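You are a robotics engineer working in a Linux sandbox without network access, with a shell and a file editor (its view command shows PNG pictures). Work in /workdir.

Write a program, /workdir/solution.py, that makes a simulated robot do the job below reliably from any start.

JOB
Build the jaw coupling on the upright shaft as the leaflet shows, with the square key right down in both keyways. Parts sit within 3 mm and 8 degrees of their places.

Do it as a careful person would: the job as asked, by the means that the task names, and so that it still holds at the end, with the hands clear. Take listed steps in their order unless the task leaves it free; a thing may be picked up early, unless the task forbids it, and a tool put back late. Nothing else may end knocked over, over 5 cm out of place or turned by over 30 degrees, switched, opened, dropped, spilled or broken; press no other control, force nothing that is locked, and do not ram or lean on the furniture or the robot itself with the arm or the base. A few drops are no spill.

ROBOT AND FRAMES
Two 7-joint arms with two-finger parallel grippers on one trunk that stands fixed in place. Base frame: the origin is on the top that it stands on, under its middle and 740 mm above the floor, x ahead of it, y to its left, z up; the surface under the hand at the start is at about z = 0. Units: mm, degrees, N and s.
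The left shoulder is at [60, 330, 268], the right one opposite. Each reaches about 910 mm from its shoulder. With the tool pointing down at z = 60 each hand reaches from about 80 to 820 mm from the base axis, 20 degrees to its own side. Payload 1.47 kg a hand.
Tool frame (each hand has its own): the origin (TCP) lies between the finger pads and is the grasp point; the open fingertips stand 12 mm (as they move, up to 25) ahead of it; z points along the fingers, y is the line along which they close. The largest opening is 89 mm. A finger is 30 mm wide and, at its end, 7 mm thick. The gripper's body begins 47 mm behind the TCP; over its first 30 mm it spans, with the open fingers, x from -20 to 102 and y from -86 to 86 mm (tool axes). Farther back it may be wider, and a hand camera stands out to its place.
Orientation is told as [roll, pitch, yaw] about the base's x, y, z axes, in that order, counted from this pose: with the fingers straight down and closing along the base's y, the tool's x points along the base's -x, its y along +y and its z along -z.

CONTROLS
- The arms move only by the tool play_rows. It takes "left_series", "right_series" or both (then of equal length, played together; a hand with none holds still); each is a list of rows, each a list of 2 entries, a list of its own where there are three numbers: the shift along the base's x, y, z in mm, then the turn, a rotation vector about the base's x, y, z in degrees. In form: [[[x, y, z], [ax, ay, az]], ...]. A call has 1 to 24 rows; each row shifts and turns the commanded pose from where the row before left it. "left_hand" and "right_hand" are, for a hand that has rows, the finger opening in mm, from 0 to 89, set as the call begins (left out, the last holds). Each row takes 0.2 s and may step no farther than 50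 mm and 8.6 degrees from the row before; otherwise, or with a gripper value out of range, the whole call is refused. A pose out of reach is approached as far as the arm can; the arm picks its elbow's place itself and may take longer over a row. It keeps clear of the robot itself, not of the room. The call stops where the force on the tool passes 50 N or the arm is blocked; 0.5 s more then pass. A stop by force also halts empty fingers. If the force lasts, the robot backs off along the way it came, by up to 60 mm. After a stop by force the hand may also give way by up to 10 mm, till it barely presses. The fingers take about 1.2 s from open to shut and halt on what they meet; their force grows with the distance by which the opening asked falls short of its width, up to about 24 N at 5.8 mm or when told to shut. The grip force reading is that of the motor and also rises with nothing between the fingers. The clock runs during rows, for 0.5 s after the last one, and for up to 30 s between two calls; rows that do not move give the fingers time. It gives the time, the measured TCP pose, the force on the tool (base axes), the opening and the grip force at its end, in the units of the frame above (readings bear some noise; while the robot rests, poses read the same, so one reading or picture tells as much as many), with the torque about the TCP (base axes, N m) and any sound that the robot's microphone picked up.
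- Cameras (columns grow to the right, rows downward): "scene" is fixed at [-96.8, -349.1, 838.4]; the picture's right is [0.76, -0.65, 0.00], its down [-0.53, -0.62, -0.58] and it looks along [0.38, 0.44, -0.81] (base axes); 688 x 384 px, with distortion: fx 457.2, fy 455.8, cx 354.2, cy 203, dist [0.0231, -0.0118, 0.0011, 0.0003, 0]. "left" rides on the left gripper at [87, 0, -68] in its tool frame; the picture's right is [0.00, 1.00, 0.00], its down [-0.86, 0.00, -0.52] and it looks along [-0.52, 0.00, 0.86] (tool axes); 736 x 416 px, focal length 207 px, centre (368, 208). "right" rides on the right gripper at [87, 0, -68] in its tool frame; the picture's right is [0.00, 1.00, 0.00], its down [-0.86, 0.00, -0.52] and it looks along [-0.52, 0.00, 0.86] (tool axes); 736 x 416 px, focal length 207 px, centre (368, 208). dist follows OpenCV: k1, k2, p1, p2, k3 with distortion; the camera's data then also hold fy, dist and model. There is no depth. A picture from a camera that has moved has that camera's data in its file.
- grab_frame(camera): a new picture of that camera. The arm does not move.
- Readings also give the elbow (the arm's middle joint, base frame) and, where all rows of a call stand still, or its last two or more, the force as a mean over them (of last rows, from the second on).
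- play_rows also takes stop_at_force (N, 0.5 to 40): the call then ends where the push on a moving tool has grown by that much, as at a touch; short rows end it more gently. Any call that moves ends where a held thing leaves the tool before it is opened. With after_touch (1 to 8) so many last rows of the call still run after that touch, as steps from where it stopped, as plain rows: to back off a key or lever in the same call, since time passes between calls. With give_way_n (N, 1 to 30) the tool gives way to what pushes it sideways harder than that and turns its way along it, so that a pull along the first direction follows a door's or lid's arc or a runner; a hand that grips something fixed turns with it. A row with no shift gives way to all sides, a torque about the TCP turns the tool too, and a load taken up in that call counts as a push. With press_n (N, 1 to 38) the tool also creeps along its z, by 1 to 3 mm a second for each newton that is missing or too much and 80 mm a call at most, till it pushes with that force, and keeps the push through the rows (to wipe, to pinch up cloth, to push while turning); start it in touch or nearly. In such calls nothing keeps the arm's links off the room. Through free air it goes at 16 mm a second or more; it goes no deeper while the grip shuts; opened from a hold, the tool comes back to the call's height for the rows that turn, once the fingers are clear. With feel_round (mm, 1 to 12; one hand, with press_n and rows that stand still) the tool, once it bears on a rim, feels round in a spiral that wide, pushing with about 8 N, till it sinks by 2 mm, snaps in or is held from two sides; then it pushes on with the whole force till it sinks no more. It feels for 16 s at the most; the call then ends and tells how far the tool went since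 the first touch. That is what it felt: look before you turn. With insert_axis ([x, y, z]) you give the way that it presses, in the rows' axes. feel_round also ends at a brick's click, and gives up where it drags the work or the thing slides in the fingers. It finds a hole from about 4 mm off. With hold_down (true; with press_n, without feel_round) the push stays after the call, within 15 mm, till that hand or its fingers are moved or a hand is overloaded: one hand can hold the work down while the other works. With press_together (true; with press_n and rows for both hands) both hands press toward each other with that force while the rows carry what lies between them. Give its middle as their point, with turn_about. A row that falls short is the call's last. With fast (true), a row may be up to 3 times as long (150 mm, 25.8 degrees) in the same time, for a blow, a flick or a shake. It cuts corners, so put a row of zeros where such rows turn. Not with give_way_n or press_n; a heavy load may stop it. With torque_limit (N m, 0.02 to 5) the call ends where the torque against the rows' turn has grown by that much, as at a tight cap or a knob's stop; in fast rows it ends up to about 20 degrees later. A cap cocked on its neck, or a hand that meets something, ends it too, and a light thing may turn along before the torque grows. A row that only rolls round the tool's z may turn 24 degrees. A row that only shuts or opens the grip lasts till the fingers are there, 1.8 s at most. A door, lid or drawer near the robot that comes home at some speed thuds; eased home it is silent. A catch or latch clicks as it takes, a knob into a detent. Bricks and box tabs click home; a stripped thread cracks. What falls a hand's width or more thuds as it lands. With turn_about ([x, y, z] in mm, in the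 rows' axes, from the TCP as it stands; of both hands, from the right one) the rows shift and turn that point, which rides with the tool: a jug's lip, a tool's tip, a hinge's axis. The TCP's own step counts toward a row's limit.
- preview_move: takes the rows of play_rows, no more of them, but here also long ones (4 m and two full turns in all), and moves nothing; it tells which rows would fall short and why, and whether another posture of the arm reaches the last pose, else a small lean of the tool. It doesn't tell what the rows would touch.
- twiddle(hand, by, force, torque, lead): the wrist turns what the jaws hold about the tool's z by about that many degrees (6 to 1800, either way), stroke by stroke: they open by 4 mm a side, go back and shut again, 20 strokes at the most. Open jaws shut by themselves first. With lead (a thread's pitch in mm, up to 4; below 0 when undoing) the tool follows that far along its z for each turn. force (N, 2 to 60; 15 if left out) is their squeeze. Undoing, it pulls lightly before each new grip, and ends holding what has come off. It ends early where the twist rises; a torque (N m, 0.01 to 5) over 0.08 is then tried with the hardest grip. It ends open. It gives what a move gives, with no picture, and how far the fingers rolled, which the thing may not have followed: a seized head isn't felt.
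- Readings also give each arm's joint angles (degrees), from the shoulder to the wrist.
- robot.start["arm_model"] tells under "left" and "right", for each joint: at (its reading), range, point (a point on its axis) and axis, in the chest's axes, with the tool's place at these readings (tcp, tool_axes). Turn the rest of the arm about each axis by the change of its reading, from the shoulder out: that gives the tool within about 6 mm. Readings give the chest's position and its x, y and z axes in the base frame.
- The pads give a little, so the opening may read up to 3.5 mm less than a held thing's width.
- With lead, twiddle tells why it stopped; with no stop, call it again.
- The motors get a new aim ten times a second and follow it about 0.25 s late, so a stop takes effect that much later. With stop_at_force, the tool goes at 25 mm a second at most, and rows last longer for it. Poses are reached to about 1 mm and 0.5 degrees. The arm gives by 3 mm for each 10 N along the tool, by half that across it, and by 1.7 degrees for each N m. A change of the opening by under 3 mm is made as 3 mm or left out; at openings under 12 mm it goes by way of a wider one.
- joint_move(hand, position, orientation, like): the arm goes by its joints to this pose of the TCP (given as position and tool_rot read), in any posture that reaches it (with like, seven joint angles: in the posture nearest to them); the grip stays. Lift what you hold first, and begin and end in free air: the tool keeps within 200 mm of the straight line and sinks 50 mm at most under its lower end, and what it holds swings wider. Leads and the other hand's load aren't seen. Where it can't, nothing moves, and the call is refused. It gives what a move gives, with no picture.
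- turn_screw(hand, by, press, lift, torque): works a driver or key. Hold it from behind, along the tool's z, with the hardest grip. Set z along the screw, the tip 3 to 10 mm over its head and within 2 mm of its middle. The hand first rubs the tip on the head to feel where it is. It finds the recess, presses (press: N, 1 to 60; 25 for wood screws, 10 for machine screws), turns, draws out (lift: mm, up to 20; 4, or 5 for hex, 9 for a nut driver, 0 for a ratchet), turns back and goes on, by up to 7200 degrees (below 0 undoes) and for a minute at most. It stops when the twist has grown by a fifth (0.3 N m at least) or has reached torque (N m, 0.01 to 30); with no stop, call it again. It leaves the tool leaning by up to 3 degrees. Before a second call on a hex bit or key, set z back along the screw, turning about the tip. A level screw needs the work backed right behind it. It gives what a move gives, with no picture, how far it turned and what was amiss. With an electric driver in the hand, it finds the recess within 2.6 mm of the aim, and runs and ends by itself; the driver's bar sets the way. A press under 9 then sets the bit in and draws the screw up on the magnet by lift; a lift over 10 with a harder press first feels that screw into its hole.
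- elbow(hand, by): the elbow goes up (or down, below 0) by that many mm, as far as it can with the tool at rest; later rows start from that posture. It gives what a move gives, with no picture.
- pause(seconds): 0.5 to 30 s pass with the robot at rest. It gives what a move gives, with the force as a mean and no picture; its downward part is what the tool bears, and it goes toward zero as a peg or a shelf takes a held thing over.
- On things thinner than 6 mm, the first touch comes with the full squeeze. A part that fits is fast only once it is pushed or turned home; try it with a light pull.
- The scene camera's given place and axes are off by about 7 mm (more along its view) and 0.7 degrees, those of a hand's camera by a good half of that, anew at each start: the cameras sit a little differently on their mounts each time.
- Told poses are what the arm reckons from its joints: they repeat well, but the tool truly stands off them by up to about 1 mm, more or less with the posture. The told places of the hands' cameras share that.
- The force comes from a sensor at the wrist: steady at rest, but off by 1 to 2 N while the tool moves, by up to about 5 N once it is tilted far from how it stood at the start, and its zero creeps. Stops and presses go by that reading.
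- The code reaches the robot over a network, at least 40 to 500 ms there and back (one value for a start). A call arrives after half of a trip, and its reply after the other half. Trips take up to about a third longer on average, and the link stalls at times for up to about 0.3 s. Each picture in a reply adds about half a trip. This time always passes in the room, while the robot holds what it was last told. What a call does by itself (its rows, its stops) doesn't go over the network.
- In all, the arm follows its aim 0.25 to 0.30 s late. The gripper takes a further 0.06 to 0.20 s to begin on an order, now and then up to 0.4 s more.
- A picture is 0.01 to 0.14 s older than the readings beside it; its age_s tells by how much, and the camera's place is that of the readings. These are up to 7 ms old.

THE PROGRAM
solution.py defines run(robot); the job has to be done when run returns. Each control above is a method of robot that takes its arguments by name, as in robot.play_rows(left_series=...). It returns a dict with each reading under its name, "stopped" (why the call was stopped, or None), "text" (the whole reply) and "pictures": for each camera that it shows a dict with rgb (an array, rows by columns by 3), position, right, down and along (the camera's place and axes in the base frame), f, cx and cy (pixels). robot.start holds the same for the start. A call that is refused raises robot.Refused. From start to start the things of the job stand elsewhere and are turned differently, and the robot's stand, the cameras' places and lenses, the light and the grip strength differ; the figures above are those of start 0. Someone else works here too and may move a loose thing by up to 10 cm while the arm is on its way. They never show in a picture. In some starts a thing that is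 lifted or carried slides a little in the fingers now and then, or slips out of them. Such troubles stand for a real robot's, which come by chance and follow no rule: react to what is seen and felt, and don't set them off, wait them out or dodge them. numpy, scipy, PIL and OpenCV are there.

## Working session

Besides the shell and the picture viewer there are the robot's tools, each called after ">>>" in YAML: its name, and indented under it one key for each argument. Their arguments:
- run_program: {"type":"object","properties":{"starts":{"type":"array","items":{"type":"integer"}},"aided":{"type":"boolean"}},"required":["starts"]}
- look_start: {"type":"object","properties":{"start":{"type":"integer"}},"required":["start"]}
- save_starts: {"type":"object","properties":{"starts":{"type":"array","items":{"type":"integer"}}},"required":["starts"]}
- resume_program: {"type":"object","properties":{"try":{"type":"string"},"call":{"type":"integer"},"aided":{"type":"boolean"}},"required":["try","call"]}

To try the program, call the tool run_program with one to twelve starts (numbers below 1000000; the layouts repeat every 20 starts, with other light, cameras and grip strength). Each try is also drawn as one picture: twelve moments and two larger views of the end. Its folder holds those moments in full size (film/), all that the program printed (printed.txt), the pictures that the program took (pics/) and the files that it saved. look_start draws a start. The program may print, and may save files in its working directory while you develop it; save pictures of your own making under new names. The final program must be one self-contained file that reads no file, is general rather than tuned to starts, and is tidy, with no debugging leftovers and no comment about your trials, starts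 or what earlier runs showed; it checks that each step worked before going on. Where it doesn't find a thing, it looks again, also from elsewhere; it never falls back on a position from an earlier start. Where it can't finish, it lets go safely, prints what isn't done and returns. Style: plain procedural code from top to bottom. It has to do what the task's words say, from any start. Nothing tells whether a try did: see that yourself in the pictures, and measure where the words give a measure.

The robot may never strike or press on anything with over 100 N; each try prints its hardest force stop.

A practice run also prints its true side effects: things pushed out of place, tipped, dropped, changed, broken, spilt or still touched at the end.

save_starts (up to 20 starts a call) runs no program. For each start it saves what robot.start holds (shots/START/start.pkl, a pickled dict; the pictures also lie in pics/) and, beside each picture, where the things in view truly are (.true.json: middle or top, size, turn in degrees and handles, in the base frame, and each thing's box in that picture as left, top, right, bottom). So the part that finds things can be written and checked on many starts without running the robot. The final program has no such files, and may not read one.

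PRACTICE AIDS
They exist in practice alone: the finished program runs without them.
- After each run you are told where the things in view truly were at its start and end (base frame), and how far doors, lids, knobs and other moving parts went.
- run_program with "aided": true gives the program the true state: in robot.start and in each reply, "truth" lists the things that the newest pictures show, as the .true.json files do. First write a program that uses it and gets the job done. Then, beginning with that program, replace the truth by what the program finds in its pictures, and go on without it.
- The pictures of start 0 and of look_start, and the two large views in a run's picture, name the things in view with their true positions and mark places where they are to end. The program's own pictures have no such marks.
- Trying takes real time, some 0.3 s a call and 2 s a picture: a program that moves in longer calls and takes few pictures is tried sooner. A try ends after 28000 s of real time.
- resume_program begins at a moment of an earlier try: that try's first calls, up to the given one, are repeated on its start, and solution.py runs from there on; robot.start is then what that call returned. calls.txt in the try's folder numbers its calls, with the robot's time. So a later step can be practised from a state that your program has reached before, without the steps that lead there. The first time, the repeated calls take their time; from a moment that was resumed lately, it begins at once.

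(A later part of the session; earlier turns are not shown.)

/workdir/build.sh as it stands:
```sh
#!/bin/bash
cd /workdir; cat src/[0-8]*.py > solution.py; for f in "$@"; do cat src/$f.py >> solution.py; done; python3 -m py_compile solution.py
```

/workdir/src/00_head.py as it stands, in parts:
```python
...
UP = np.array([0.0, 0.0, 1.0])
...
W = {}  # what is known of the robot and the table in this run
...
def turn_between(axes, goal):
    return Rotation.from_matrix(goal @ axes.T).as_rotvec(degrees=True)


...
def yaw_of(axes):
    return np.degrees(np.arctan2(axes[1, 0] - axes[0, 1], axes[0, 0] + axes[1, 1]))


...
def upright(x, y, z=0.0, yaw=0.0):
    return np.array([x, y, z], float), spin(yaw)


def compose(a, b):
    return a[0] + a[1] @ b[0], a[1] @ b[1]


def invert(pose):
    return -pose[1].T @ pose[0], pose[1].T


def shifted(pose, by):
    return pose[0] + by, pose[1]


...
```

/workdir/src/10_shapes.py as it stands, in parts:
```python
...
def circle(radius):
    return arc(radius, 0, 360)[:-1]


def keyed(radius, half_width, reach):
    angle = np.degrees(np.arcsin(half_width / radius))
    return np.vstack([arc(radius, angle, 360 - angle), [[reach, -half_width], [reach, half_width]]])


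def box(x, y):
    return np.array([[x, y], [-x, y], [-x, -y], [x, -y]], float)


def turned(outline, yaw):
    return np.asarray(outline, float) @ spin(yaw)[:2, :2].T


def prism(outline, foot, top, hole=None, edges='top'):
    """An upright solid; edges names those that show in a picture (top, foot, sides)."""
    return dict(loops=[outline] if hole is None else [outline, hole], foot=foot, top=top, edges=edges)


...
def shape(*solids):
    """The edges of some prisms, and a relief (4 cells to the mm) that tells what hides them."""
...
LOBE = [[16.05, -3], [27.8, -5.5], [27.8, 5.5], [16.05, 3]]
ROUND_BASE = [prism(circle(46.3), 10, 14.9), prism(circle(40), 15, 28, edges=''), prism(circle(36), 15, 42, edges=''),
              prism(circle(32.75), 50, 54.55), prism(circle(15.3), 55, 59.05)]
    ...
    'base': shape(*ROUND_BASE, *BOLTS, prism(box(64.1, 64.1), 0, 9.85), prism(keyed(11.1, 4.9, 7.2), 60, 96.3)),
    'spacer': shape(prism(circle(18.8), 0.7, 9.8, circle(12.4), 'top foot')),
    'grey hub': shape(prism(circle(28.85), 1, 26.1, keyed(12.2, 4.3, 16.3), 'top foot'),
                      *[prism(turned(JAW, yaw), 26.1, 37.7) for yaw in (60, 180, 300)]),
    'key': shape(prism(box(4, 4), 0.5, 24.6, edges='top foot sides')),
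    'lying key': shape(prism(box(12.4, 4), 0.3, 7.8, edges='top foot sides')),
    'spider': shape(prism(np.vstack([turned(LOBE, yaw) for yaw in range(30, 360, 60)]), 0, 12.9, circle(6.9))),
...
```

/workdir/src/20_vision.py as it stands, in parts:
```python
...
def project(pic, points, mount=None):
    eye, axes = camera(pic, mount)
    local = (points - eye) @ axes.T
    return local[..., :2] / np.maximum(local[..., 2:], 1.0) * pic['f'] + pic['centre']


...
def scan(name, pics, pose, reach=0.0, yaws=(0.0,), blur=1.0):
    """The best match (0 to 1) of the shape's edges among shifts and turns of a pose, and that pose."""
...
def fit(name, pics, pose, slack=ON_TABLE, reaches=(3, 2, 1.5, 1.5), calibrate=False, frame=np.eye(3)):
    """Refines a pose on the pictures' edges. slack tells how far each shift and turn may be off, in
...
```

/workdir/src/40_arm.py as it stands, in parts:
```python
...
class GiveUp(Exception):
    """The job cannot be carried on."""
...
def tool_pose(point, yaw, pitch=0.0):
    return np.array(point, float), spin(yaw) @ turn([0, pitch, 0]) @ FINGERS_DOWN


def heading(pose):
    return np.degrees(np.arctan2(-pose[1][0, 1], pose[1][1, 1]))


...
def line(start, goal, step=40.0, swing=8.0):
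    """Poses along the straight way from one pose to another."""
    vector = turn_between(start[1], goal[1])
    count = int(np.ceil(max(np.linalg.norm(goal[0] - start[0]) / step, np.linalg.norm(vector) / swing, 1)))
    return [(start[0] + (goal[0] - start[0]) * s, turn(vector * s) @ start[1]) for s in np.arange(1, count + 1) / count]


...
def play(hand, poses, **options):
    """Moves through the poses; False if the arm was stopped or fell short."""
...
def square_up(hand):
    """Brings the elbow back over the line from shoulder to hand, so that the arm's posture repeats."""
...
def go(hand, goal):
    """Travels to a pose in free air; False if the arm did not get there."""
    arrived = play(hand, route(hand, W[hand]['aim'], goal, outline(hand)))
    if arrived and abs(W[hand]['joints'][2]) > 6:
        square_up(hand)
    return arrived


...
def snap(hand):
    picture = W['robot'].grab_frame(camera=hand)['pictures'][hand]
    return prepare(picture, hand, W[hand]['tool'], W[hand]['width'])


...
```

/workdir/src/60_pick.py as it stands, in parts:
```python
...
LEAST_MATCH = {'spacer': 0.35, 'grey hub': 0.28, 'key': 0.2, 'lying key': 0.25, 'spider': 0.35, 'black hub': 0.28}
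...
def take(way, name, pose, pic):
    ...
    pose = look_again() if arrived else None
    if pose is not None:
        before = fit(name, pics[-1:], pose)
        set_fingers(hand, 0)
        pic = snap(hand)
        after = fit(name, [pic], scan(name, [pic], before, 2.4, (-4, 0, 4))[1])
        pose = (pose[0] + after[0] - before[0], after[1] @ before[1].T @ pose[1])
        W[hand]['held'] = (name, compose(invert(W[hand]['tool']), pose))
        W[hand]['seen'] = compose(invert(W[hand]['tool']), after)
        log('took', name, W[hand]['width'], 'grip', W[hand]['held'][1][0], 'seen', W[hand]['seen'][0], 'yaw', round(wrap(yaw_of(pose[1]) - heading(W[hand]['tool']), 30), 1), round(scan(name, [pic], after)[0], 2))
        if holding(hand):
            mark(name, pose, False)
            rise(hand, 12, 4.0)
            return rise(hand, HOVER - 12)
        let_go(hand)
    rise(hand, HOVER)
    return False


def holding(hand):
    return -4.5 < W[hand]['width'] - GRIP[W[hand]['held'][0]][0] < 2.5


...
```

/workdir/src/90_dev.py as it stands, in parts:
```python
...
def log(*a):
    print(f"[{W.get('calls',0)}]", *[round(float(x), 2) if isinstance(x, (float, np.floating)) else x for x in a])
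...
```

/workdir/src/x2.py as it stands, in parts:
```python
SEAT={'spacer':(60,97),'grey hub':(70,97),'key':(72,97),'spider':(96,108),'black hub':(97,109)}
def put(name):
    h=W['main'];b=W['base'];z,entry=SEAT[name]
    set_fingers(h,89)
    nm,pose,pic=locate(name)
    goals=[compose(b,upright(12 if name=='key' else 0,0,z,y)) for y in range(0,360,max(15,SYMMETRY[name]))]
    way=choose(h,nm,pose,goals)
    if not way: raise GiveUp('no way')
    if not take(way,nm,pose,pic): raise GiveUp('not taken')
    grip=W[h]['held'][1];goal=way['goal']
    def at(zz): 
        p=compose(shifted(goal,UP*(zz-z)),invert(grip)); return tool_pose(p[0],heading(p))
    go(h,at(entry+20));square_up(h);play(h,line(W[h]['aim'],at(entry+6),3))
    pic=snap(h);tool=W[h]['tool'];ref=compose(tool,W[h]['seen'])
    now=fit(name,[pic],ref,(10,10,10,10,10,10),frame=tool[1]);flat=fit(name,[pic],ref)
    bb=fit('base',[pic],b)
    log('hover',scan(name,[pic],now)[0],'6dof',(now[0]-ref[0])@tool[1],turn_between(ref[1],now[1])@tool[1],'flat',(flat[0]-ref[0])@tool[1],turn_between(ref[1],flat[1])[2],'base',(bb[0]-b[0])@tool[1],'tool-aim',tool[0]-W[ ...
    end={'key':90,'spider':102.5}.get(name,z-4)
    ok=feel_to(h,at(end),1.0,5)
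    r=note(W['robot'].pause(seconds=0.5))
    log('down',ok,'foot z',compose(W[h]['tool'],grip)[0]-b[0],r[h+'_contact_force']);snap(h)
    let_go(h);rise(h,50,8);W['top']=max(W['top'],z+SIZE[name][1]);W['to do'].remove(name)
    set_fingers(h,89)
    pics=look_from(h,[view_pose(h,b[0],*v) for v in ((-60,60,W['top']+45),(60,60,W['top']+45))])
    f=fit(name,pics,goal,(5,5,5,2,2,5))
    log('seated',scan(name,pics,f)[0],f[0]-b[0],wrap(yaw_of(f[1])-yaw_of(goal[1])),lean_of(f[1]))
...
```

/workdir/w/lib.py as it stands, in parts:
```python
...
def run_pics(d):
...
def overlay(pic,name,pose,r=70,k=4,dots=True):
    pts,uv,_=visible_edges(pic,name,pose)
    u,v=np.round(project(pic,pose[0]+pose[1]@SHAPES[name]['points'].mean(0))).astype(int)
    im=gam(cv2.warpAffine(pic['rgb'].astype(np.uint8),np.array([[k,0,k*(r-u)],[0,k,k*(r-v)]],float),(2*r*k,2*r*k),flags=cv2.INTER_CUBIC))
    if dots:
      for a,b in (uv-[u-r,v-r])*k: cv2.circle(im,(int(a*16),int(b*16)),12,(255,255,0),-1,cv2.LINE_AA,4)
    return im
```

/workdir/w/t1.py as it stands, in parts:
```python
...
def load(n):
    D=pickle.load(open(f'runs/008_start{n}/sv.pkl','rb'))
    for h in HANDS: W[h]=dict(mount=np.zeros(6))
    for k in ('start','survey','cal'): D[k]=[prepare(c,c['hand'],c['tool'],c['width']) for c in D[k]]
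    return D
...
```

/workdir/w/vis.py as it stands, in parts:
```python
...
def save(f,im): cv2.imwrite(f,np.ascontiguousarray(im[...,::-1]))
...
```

View /workdir/w/a.png

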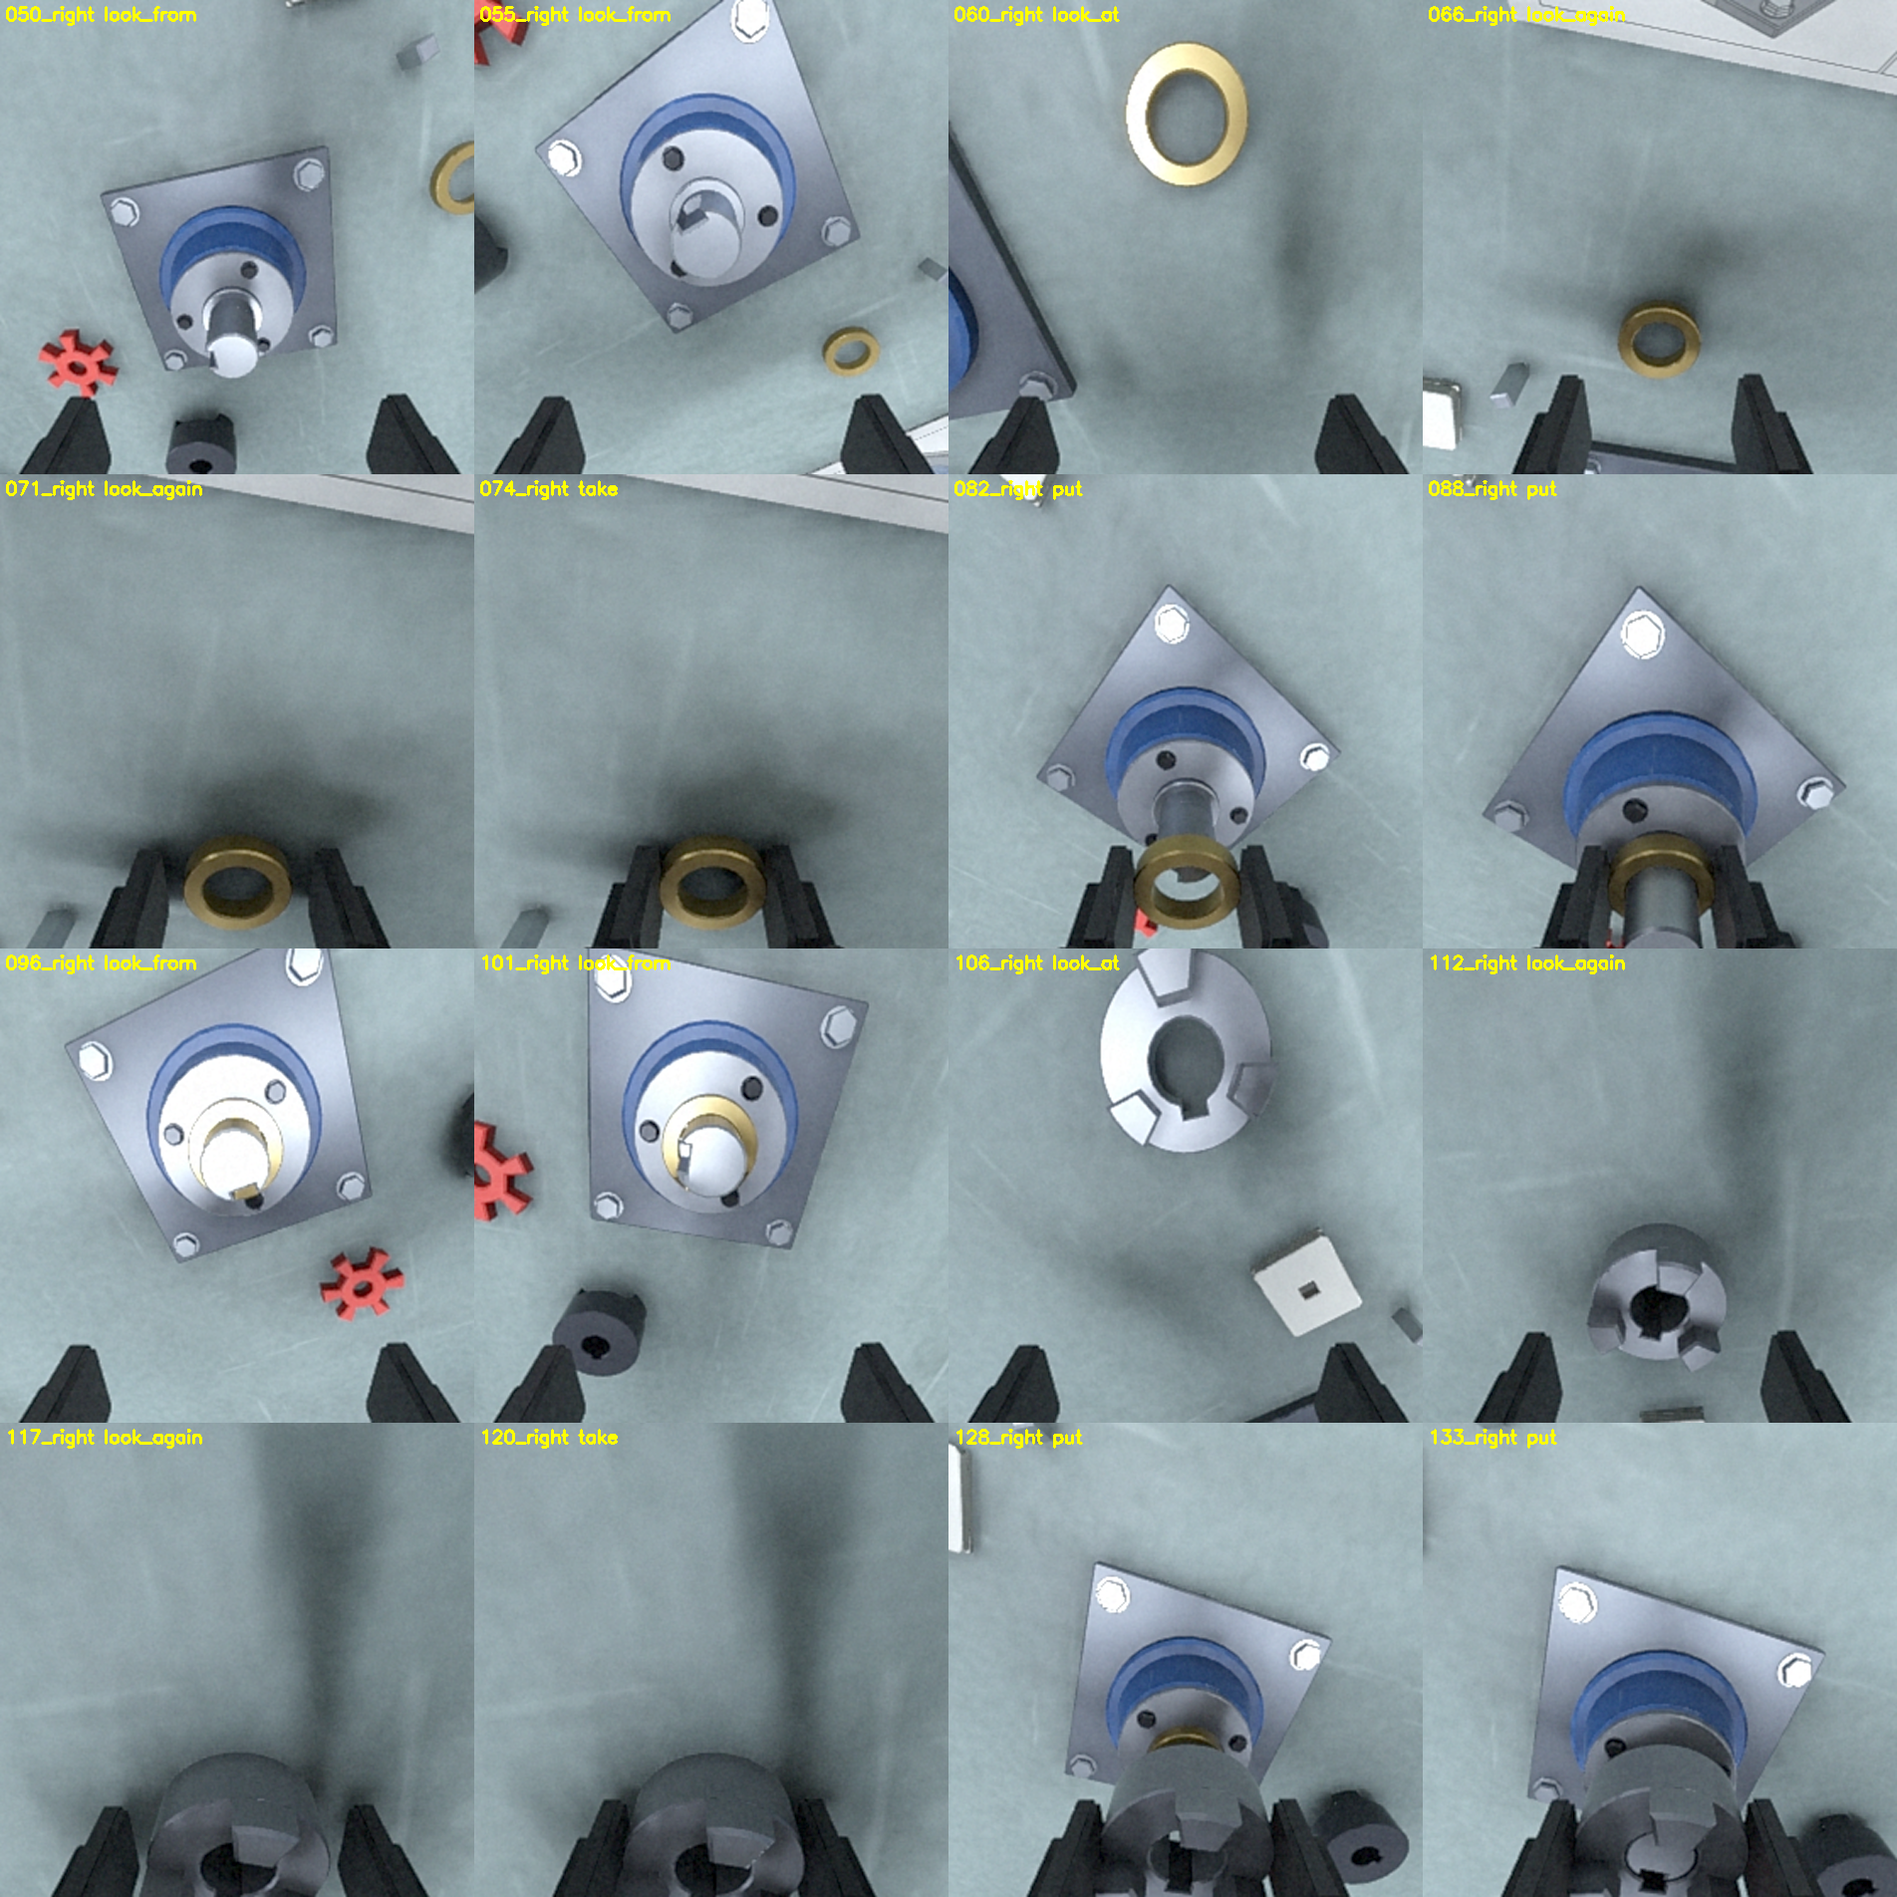

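```bash
cd /workdir && cat > w/t5.py <<'E'
exec(open('w/lib.py').read())
P={p['file'][:3]:p for p in run_pics('runs/010_start74')}
print(list(P)[-12:])
meta=pickle.load(open('runs/010_start74/meta.pkl','rb'))
held=[m['held'] for m in meta['pics'] if m['held'] and m['held'][0]=='grey hub'][0]
ims=[]
for k in ('120','128','133'):
    p=P[k];tool=p['tool'];ref=compose(tool,held[1])
    best=max((scan('grey hub',[p],shifted(ref,UP*dz),3.6,np.arange(-12,13,4.),1.0) for dz in np.arange(-12,3,1.5)),key=lambda t:t[0])
    now=fit('grey hub',[p],best[1],(10,10,10,10,10,10))
    print(k,best[0],scan('grey hub',[p],now)[0],(now[0]-ref[0])@tool[1],turn_between(ref[1],now[1])@tool[1],p['width'])
    ims.append(overlay(p,'grey hub',now,75,3))
ks=list(P)[-3:]
for k in ks:
    pose=upright(441.7,-4.7,0,115);pose=fit('key',[P[k]],pose)
    print(k,pose[0],yaw_of(pose[1]),scan('key',[P[k]],pose)[0])
    ims+=[overlay(P[k],'key',pose,28,8,False),overlay(P[k],'key',pose,28,8)]
save('w/a.png',mosaic(ims,3))
E
python3 w/t5.py
```

```text
['101', '106', '112', '117', '120', '128', '133', '141', '145', '151', '155', '160']
120 0.4519101641419861 0.49660490219341785 [-1.39 -0.18  2.11] [-0.01  0.06 -2.14] 58.0
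128 0.43979930528884703 0.4585777977384309 [-0.79 -0.18  7.15] [ 0.29 -0.54 -5.22] 58.0
133 0.44765512479372466 0.46172571887969627 [-0.73 -0.15  7.25] [ 0.29 -0.47 -5.17] 58.0
151 [442.09  -4.99  -0.  ] 118.78200905282733 0.17220605458596802
155 [442.41  -3.76  -0.  ] 117.45874145470697 0.17896942441336616
160 [442.06  -3.81  -0.  ] 108.8822099936335 0.2911178523246157
```

View /workdir/w/a.png

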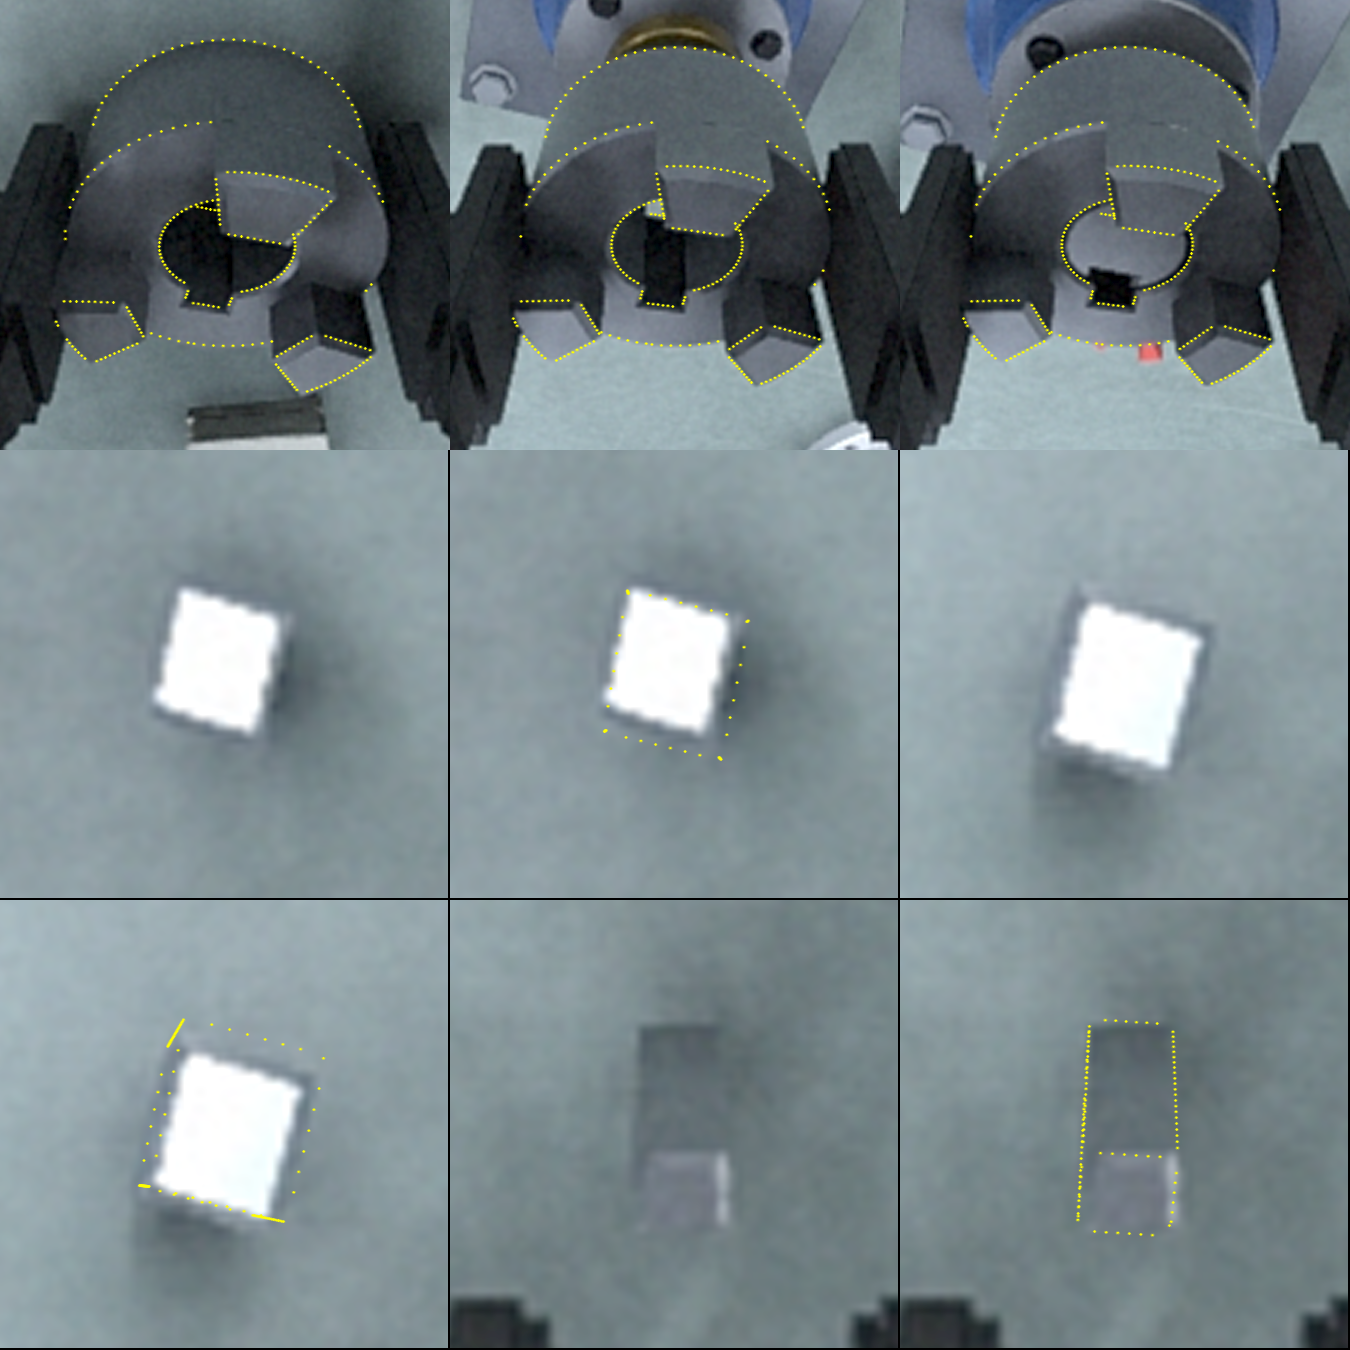

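```bash
cd /workdir && python3 - <<'E'
s=open('src/10_shapes.py').read()
a=s.index("ROUND_BASE =");b=s.index("    'spacer':")
s=s[:a]+'''ROUND_BASE = [prism(circle(46.3), 12, 16.6), prism(circle(40), 17, 30, edges=''), prism(circle(36), 17, 44, edges=''),
              prism(circle(32.75), 50, 56.3), prism(circle(15.3), 57, 60.8)]
BOLTS = [prism(turned(circle(4.3) + [26.05, 0], yaw), 57, 58) for yaw in (0, 120, 240)]
SHAPES = {
    'round base': shape(*ROUND_BASE, prism(circle(11.1), 62, 98)),
    'base': shape(*ROUND_BASE, *BOLTS, prism(box(64.1, 64.1), 0, 11.6), prism(keyed(11.1, 4.9, 7.2), 62, 98)),
'''+s[b:]
s=s.replace("shape(prism(box(4, 4), 0.5, 24.6, edges='top foot sides'))","shape(prism(box(3.85, 3.85), 0.5, 24.2, edges='foot sides'), prism(box(3.45, 3.45), 24.5, 25))")
s=s.replace("shape(prism(box(12.4, 4), 0.3, 7.8, edges='top foot sides'))","shape(prism(box(12.4, 3.9), 0.5, 7.2, edges='foot sides'), prism(box(12, 3.45), 7.5, 8))")
open('src/10_shapes.py','w').write(s)

s=open('src/60_pick.py').read()
s=s.replace("""        W[hand]['seen'] = compose(invert(W[hand]['tool']), after)
""","""        W[hand]['seen'] = in_hand(name, pic, after)
""")
s=s.replace('''def holding(hand):''','''def in_hand(name, pic, pose):
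    """Refines the pose of a held part on one picture, and gives it in the tool frame."""
    tool = pic['tool']
    return compose(invert(tool), fit(name, [pic], pose, (3, 1, 6, 1, 3, 3), (2, 1.5, 1.5, 1.5), frame=tool[1]))


def check_grip(hand):
    """Looks at the held part and follows it if it has slid. False if it is lost or cannot be made out."""
    arm = W[hand]
    if not holding(hand):
        return False
    name, grip = arm['held']
    pic = snap(hand)
    before = compose(pic['tool'], arm['seen'])
    score, rough = max((scan(name, [pic], shifted(before, -UP * drop), 2.4, np.arange(-12, 13, 3.0))
                        for drop in np.arange(-3, 15, 1.2)), key=lambda t: t[0])
    tries = [in_hand(name, pic, start) for start in (before, rough)]
    scores = [scan(name, [pic], compose(pic['tool'], seen))[0] for seen in tries]
    seen = tries[int(scores[1] > scores[0] + 0.02)]
    points = SHAPES[name]['points']
    pixels = [project(pic, points @ pose[1].T + pose[0]) for pose in (before, compose(pic['tool'], seen))]
    slid = np.linalg.norm(pixels[1] - pixels[0], axis=1).mean()
    log('grip', np.array(scores) * 100, 'px', slid, seen[0] - arm['seen'][0], turn_between(arm['seen'][1], seen[1]))
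    if slid > 0.8:
        arm['held'] = (name, (grip[0] + seen[0] - arm['seen'][0], seen[1] @ arm['seen'][1].T @ grip[1]))
        arm['seen'] = seen
    return max(scores) > 0.6 * LEAST_MATCH[name]


def holding(hand):''')
open('src/60_pick.py','w').write(s)
s=open('src/x2.py').read()
s=s.replace("SEAT={'spacer':(60,97),'grey hub':(70,97),'key':(72,97),'spider':(96,108),'black hub':(97,109)}","SEAT={'spacer':(62,97),'grey hub':(72,97),'key':(72,97),'spider':(97,110),'black hub':(97,110)}")
a=s.index("    grip=W[h]['held'][1]");b=s.index("    end=")
s=s[:a]+'''    goal=way['goal']
    def at(zz): 
        p=compose(shifted(goal,UP*(zz-z)),invert(W[h]['held'][1])); return tool_pose(p[0],heading(p))
    go(h,at(entry+20));square_up(h)
    if not check_grip(h): raise GiveUp('lost')
    play(h,line(W[h]['aim'],at(entry+6),3))
    pic=snap(h);tool=W[h]['tool'];grip=W[h]['held'][1]
    bb=fit('base',[pic],b)
    log('hover base',(bb[0]-b[0])@tool[1],'tool-aim',tool[0]-W[h]['aim'][0],turn_between(W[h]['aim'][1],tool[1]))
'''+s[b:]
s=s.replace("{'key':90,'spider':102.5}","{'key':92,'spider':104.5}")
s=s.replace("f=fit(name,pics,goal,(5,5,5,2,2,5))","f=fit(name,pics,scan(name,pics,goal,1.2,np.arange(-9,10,1.5))[1],(5,5,5,2,2,5))")
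open('src/x2.py','w').write(s)
E
./build.sh 90_dev x2
```

```text
(no output)
```

>>> run_program:
  starts: [74,68,60]

```text
start 74: the program ran to its end; ended at 96 s after 65 calls; force stops 0; side effects: none; picture: runs/011_start74/film.png
truly, at the start (base frame, mm): brass spacer middle [478.0, -67.0, 5.0], turned 4.0 degrees; grey jaw hub middle [410.0, 170.0, 19.0], turned -22.0 degrees; square key middle [441.0, -4.0, 13.0], turned 115.0 degrees; red spider middle [208.0, -147.0, 7.0], turned 83.0 degrees; black jaw hub middle [281.0, -243.0, 19.0], turned 1.0 degrees; key block middle [405.0, 50.0, 6.0], turned -90.0 degrees; leaflet middle [693.0, -198.0, 133.0], turned -84.0 degrees
truly, at the end (base frame, mm): brass spacer middle [471.0, -59.0, 5.0], turned 6.0 degrees; grey jaw hub middle [410.0, 170.0, 19.0], turned -22.0 degrees; square key middle [441.0, -4.0, 13.0], turned 115.0 degrees; red spider middle [208.0, -147.0, 7.0], turned 83.0 degrees; black jaw hub middle [281.0, -243.0, 19.0], turned 1.0 degrees; key block middle [405.0, 50.0, 6.0], turned -90.0 degrees; leaflet middle [693.0, -198.0, 133.0], turned -84.0 degrees
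[45] right [ 335.8 -100.2   -0. ] [ 0.3  3.6  4.4 -0.3 -0.6 -0.4] [-0.4  1.9 -5.   0.4 -0.2 -0.2]
[49] locate spacer 0.81 [479.  -67.5] 0.4
[54] again 0.64 [0. 0. 0.]
[58] again 0.56 [-1.2  0.   0. ]
[61] took spacer 38.0 grip [-0.4 -0.  25.8] seen [-1.2  0.3 26. ] yaw -10.3 0.57
[64] !! play_rows stopped in row 4 (right hand): the held thing left the tool; the commanded pose is now the measured one []
lost

start 68: the program ran to its end; ended at 90 s after 58 calls; force stops 0; side effects: none; picture: runs/011_start68/film.png
truly, at the start (base frame, mm): brass spacer middle [469.0, -68.0, 5.0], turned 78.0 degrees; grey jaw hub middle [315.0, 126.0, 19.0], turned 30.0 degrees; square key middle [500.0, 160.0, 13.0], turned -95.0 degrees; red spider middle [368.0, -161.0, 7.0], turned -136.0 degrees; black jaw hub middle [250.0, -114.0, 19.0], turned 97.0 degrees; key block middle [405.0, 150.0, 6.0], turned -90.0 degrees; leaflet middle [656.0, -68.0, 133.0], turned -84.0 degrees
truly, at the end (base frame, mm): brass spacer middle [479.0, 2.0, 5.0], turned 74.0 degrees; grey jaw hub middle [315.0, 126.0, 19.0], turned 30.0 degrees; square key middle [500.0, 160.0, 13.0], turned -95.0 degrees; red spider middle [368.0, -161.0, 7.0], turned -136.0 degrees; black jaw hub middle [250.0, -114.0, 19.0], turned 97.0 degrees; leaflet middle [656.0, -68.0, 133.0], turned -84.0 degrees; key block middle [405.0, 150.0, 6.0], turned -90.0 degrees
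[44] left [334.9   0.5  -0. ] [-2.8 -2.2 -1.  -0.2 -0.3 -0.2] [ 1.1 -0.2  6.5 -0.1  0.   0.2]
[49] locate spacer 0.81 [468.9 -67.7] 1.6
[53] again 0.78 [0. 0. 0.]
[57] again 0.01 [1.2 0.  0. ]
not taken

start 60: the program ran to its end; ended at 412 s after 274 calls; force stops 0; side effects: none; picture: runs/011_start60/film.png
truly, at the start (base frame, mm): brass spacer middle [454.0, 42.0, 5.0], turned 77.0 degrees; grey jaw hub middle [283.0, 237.0, 19.0], turned 49.0 degrees; square key middle [456.0, 163.0, 13.0], turned 145.0 degrees; red spider middle [231.0, -210.0, 7.0], turned -164.0 degrees; black jaw hub middle [213.0, -101.0, 19.0], turned -114.0 degrees; key block middle [405.0, 250.0, 6.0], turned -90.0 degrees; leaflet middle [656.0, 44.0, 133.0], turned -95.0 degrees
truly, at the end (base frame, mm): grey jaw hub middle [335.0, 100.0, 91.0], turned -91.0 degrees; red spider middle [335.0, 100.0, 105.0], turned -150.0 degrees; black jaw hub middle [335.0, 100.0, 118.0], turned -90.0 degrees; key block middle [405.0, 250.0, 6.0], turned -90.0 degrees; leaflet middle [656.0, 44.0, 133.0], turned -95.0 degrees
[47] left [334.9 100.9  -0. ] [  2.4   1.4 -12.2  -0.5   0.2  -0.1] [ -3.3   1.8 -10.3   0.2  -0.3  -0.2]
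[51] locate spacer 0.81 [453.7  42.9] -0.8
[56] again 0.63 [0. 0. 0.]
[60] again 0.56 [0. 0. 0.]
[63] took spacer 38.0 grip [-0.5 -0.5 26. ] seen [-1.6 -0.8 26.4] yaw 7.2 0.56
[68] grip [59.2 59.3] px 1.05 [-0.5  0.4 -0.4] [-0.  -2.5 -0.2]
[70] hover base [0.1 0.1 0. ] tool-aim [-0.2  0.1 -1. ] [0.1 0.1 0.2]
[73] down False foot z [-0.9  0.1 62.6] [-0.7, 0.6, 0.3]
[85] seated 0.53 [-0.3  0.1 62.1] 9.6 2.51
[89] locate grey hub 0.6 [282.9 238. ] -41.1
[94] again 0.47 [0. 0. 0.]
[98] again 0.52 [0. 0. 0.]
[101] took grey hub 58.0 grip [-0.3 -0.7 29.1] seen [-0.5 -0.9 29.5] yaw 15.0 0.53
[107] grip [52.1 52. ] px 2.3 [-0.9  1.1 -0.2] [ 0.  -0.5  0.1]
[109] hover base [ 0.3 -0.  -0. ] tool-aim [0.1 0.4 0.5] [0. 0. 0.]
[112] down False foot z [-0.   0.5 72.5] [-0.7, 0.1, -2.2]
[123] seated 0.58 [ 0.5 -0.3 71.5] -0.08 0.81
[128] locate lying key 0.22 [460.8 172. ] 55.5
[134] locate lying key 0.13 [ 372.4 -664.2] -2.8
[138] locate lying key 0.17 [ 373.4 -667.6] 1.0
[165] locate lying key 0.26 [460.6 172.1] 55.8
[169] again 0.34 [-2.4 -3.6  0. ]
[173] again 0.18 [-2.4 -3.6  0. ]
[176] took lying key 8.0 grip [-5.6  0.1 25.5] seen [-5.2  0.1 25.2] yaw -2.2 0.16
[182] grip [35.5 41.4] px 2.69 [ 2.1  0.  -4.2] [ 0.2 -1.8 -6.1]
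[184] hover base [-0.2 -0.2 -0. ] tool-aim [ 0.6 -0.1  2.5] [-0.  -0.3  0.4]
[186] down False foot z [-12.2  -0.1 105.7] [-0.4, 0.0, 0.3]
[198] seated 0.2 [-13.4  -1.6  73.6] -8.38 3.26
[203] locate spider 0.76 [ 230.8 -209.8] 45.5
[207] again 0.68 [0.  1.2 0. ]
[211] again 0.62 [0. 0. 0.]
[214] took spider 55.5 grip [-0.4  0.4 28.1] seen [ 0.4 -0.  27.5] yaw -0.1 0.61
[220] grip [58.6 58.6] px 0.65 [-0.1 -0.2  0.5] [-0.   0.1  0.6]
[222] hover base [ 0.2  0.2 -0. ] tool-aim [ 0.2  0.1 -0.3] [0.2 0.  0.1]
[224] down False foot z [  0.5   0.  108.6] [-0.8, 1.0, 0.6]
[236] seated 0.78 [-0.7 -0.3 98.1] -1.29 1.04
[240] locate black hub 0.54 [ 212.4 -100.3] 153.0
[245] again 0.62 [1.2 0.  0. ]
[249] again 0.52 [0. 0. 0.]
[252] took black hub 58.0 grip [-0.6  0.2 37.1] seen [-2.3  0.2 37.9] yaw -15.0 0.48
[258] grip [55.  55.1] px 1.68 [ 1.1 -1.  -0.2] [0.5 0.9 0. ]
[260] hover base [0.  0.2 0. ] tool-aim [0.  0.2 0.4] [-0.1  0.1  0.2]
[262] down False foot z [ 0.4 -0.3 99.3] [-0.7, 0.2, -2.6]
[274] seated 0.67 [-0.3 -0.1 99.3] -0.81 0.22
```

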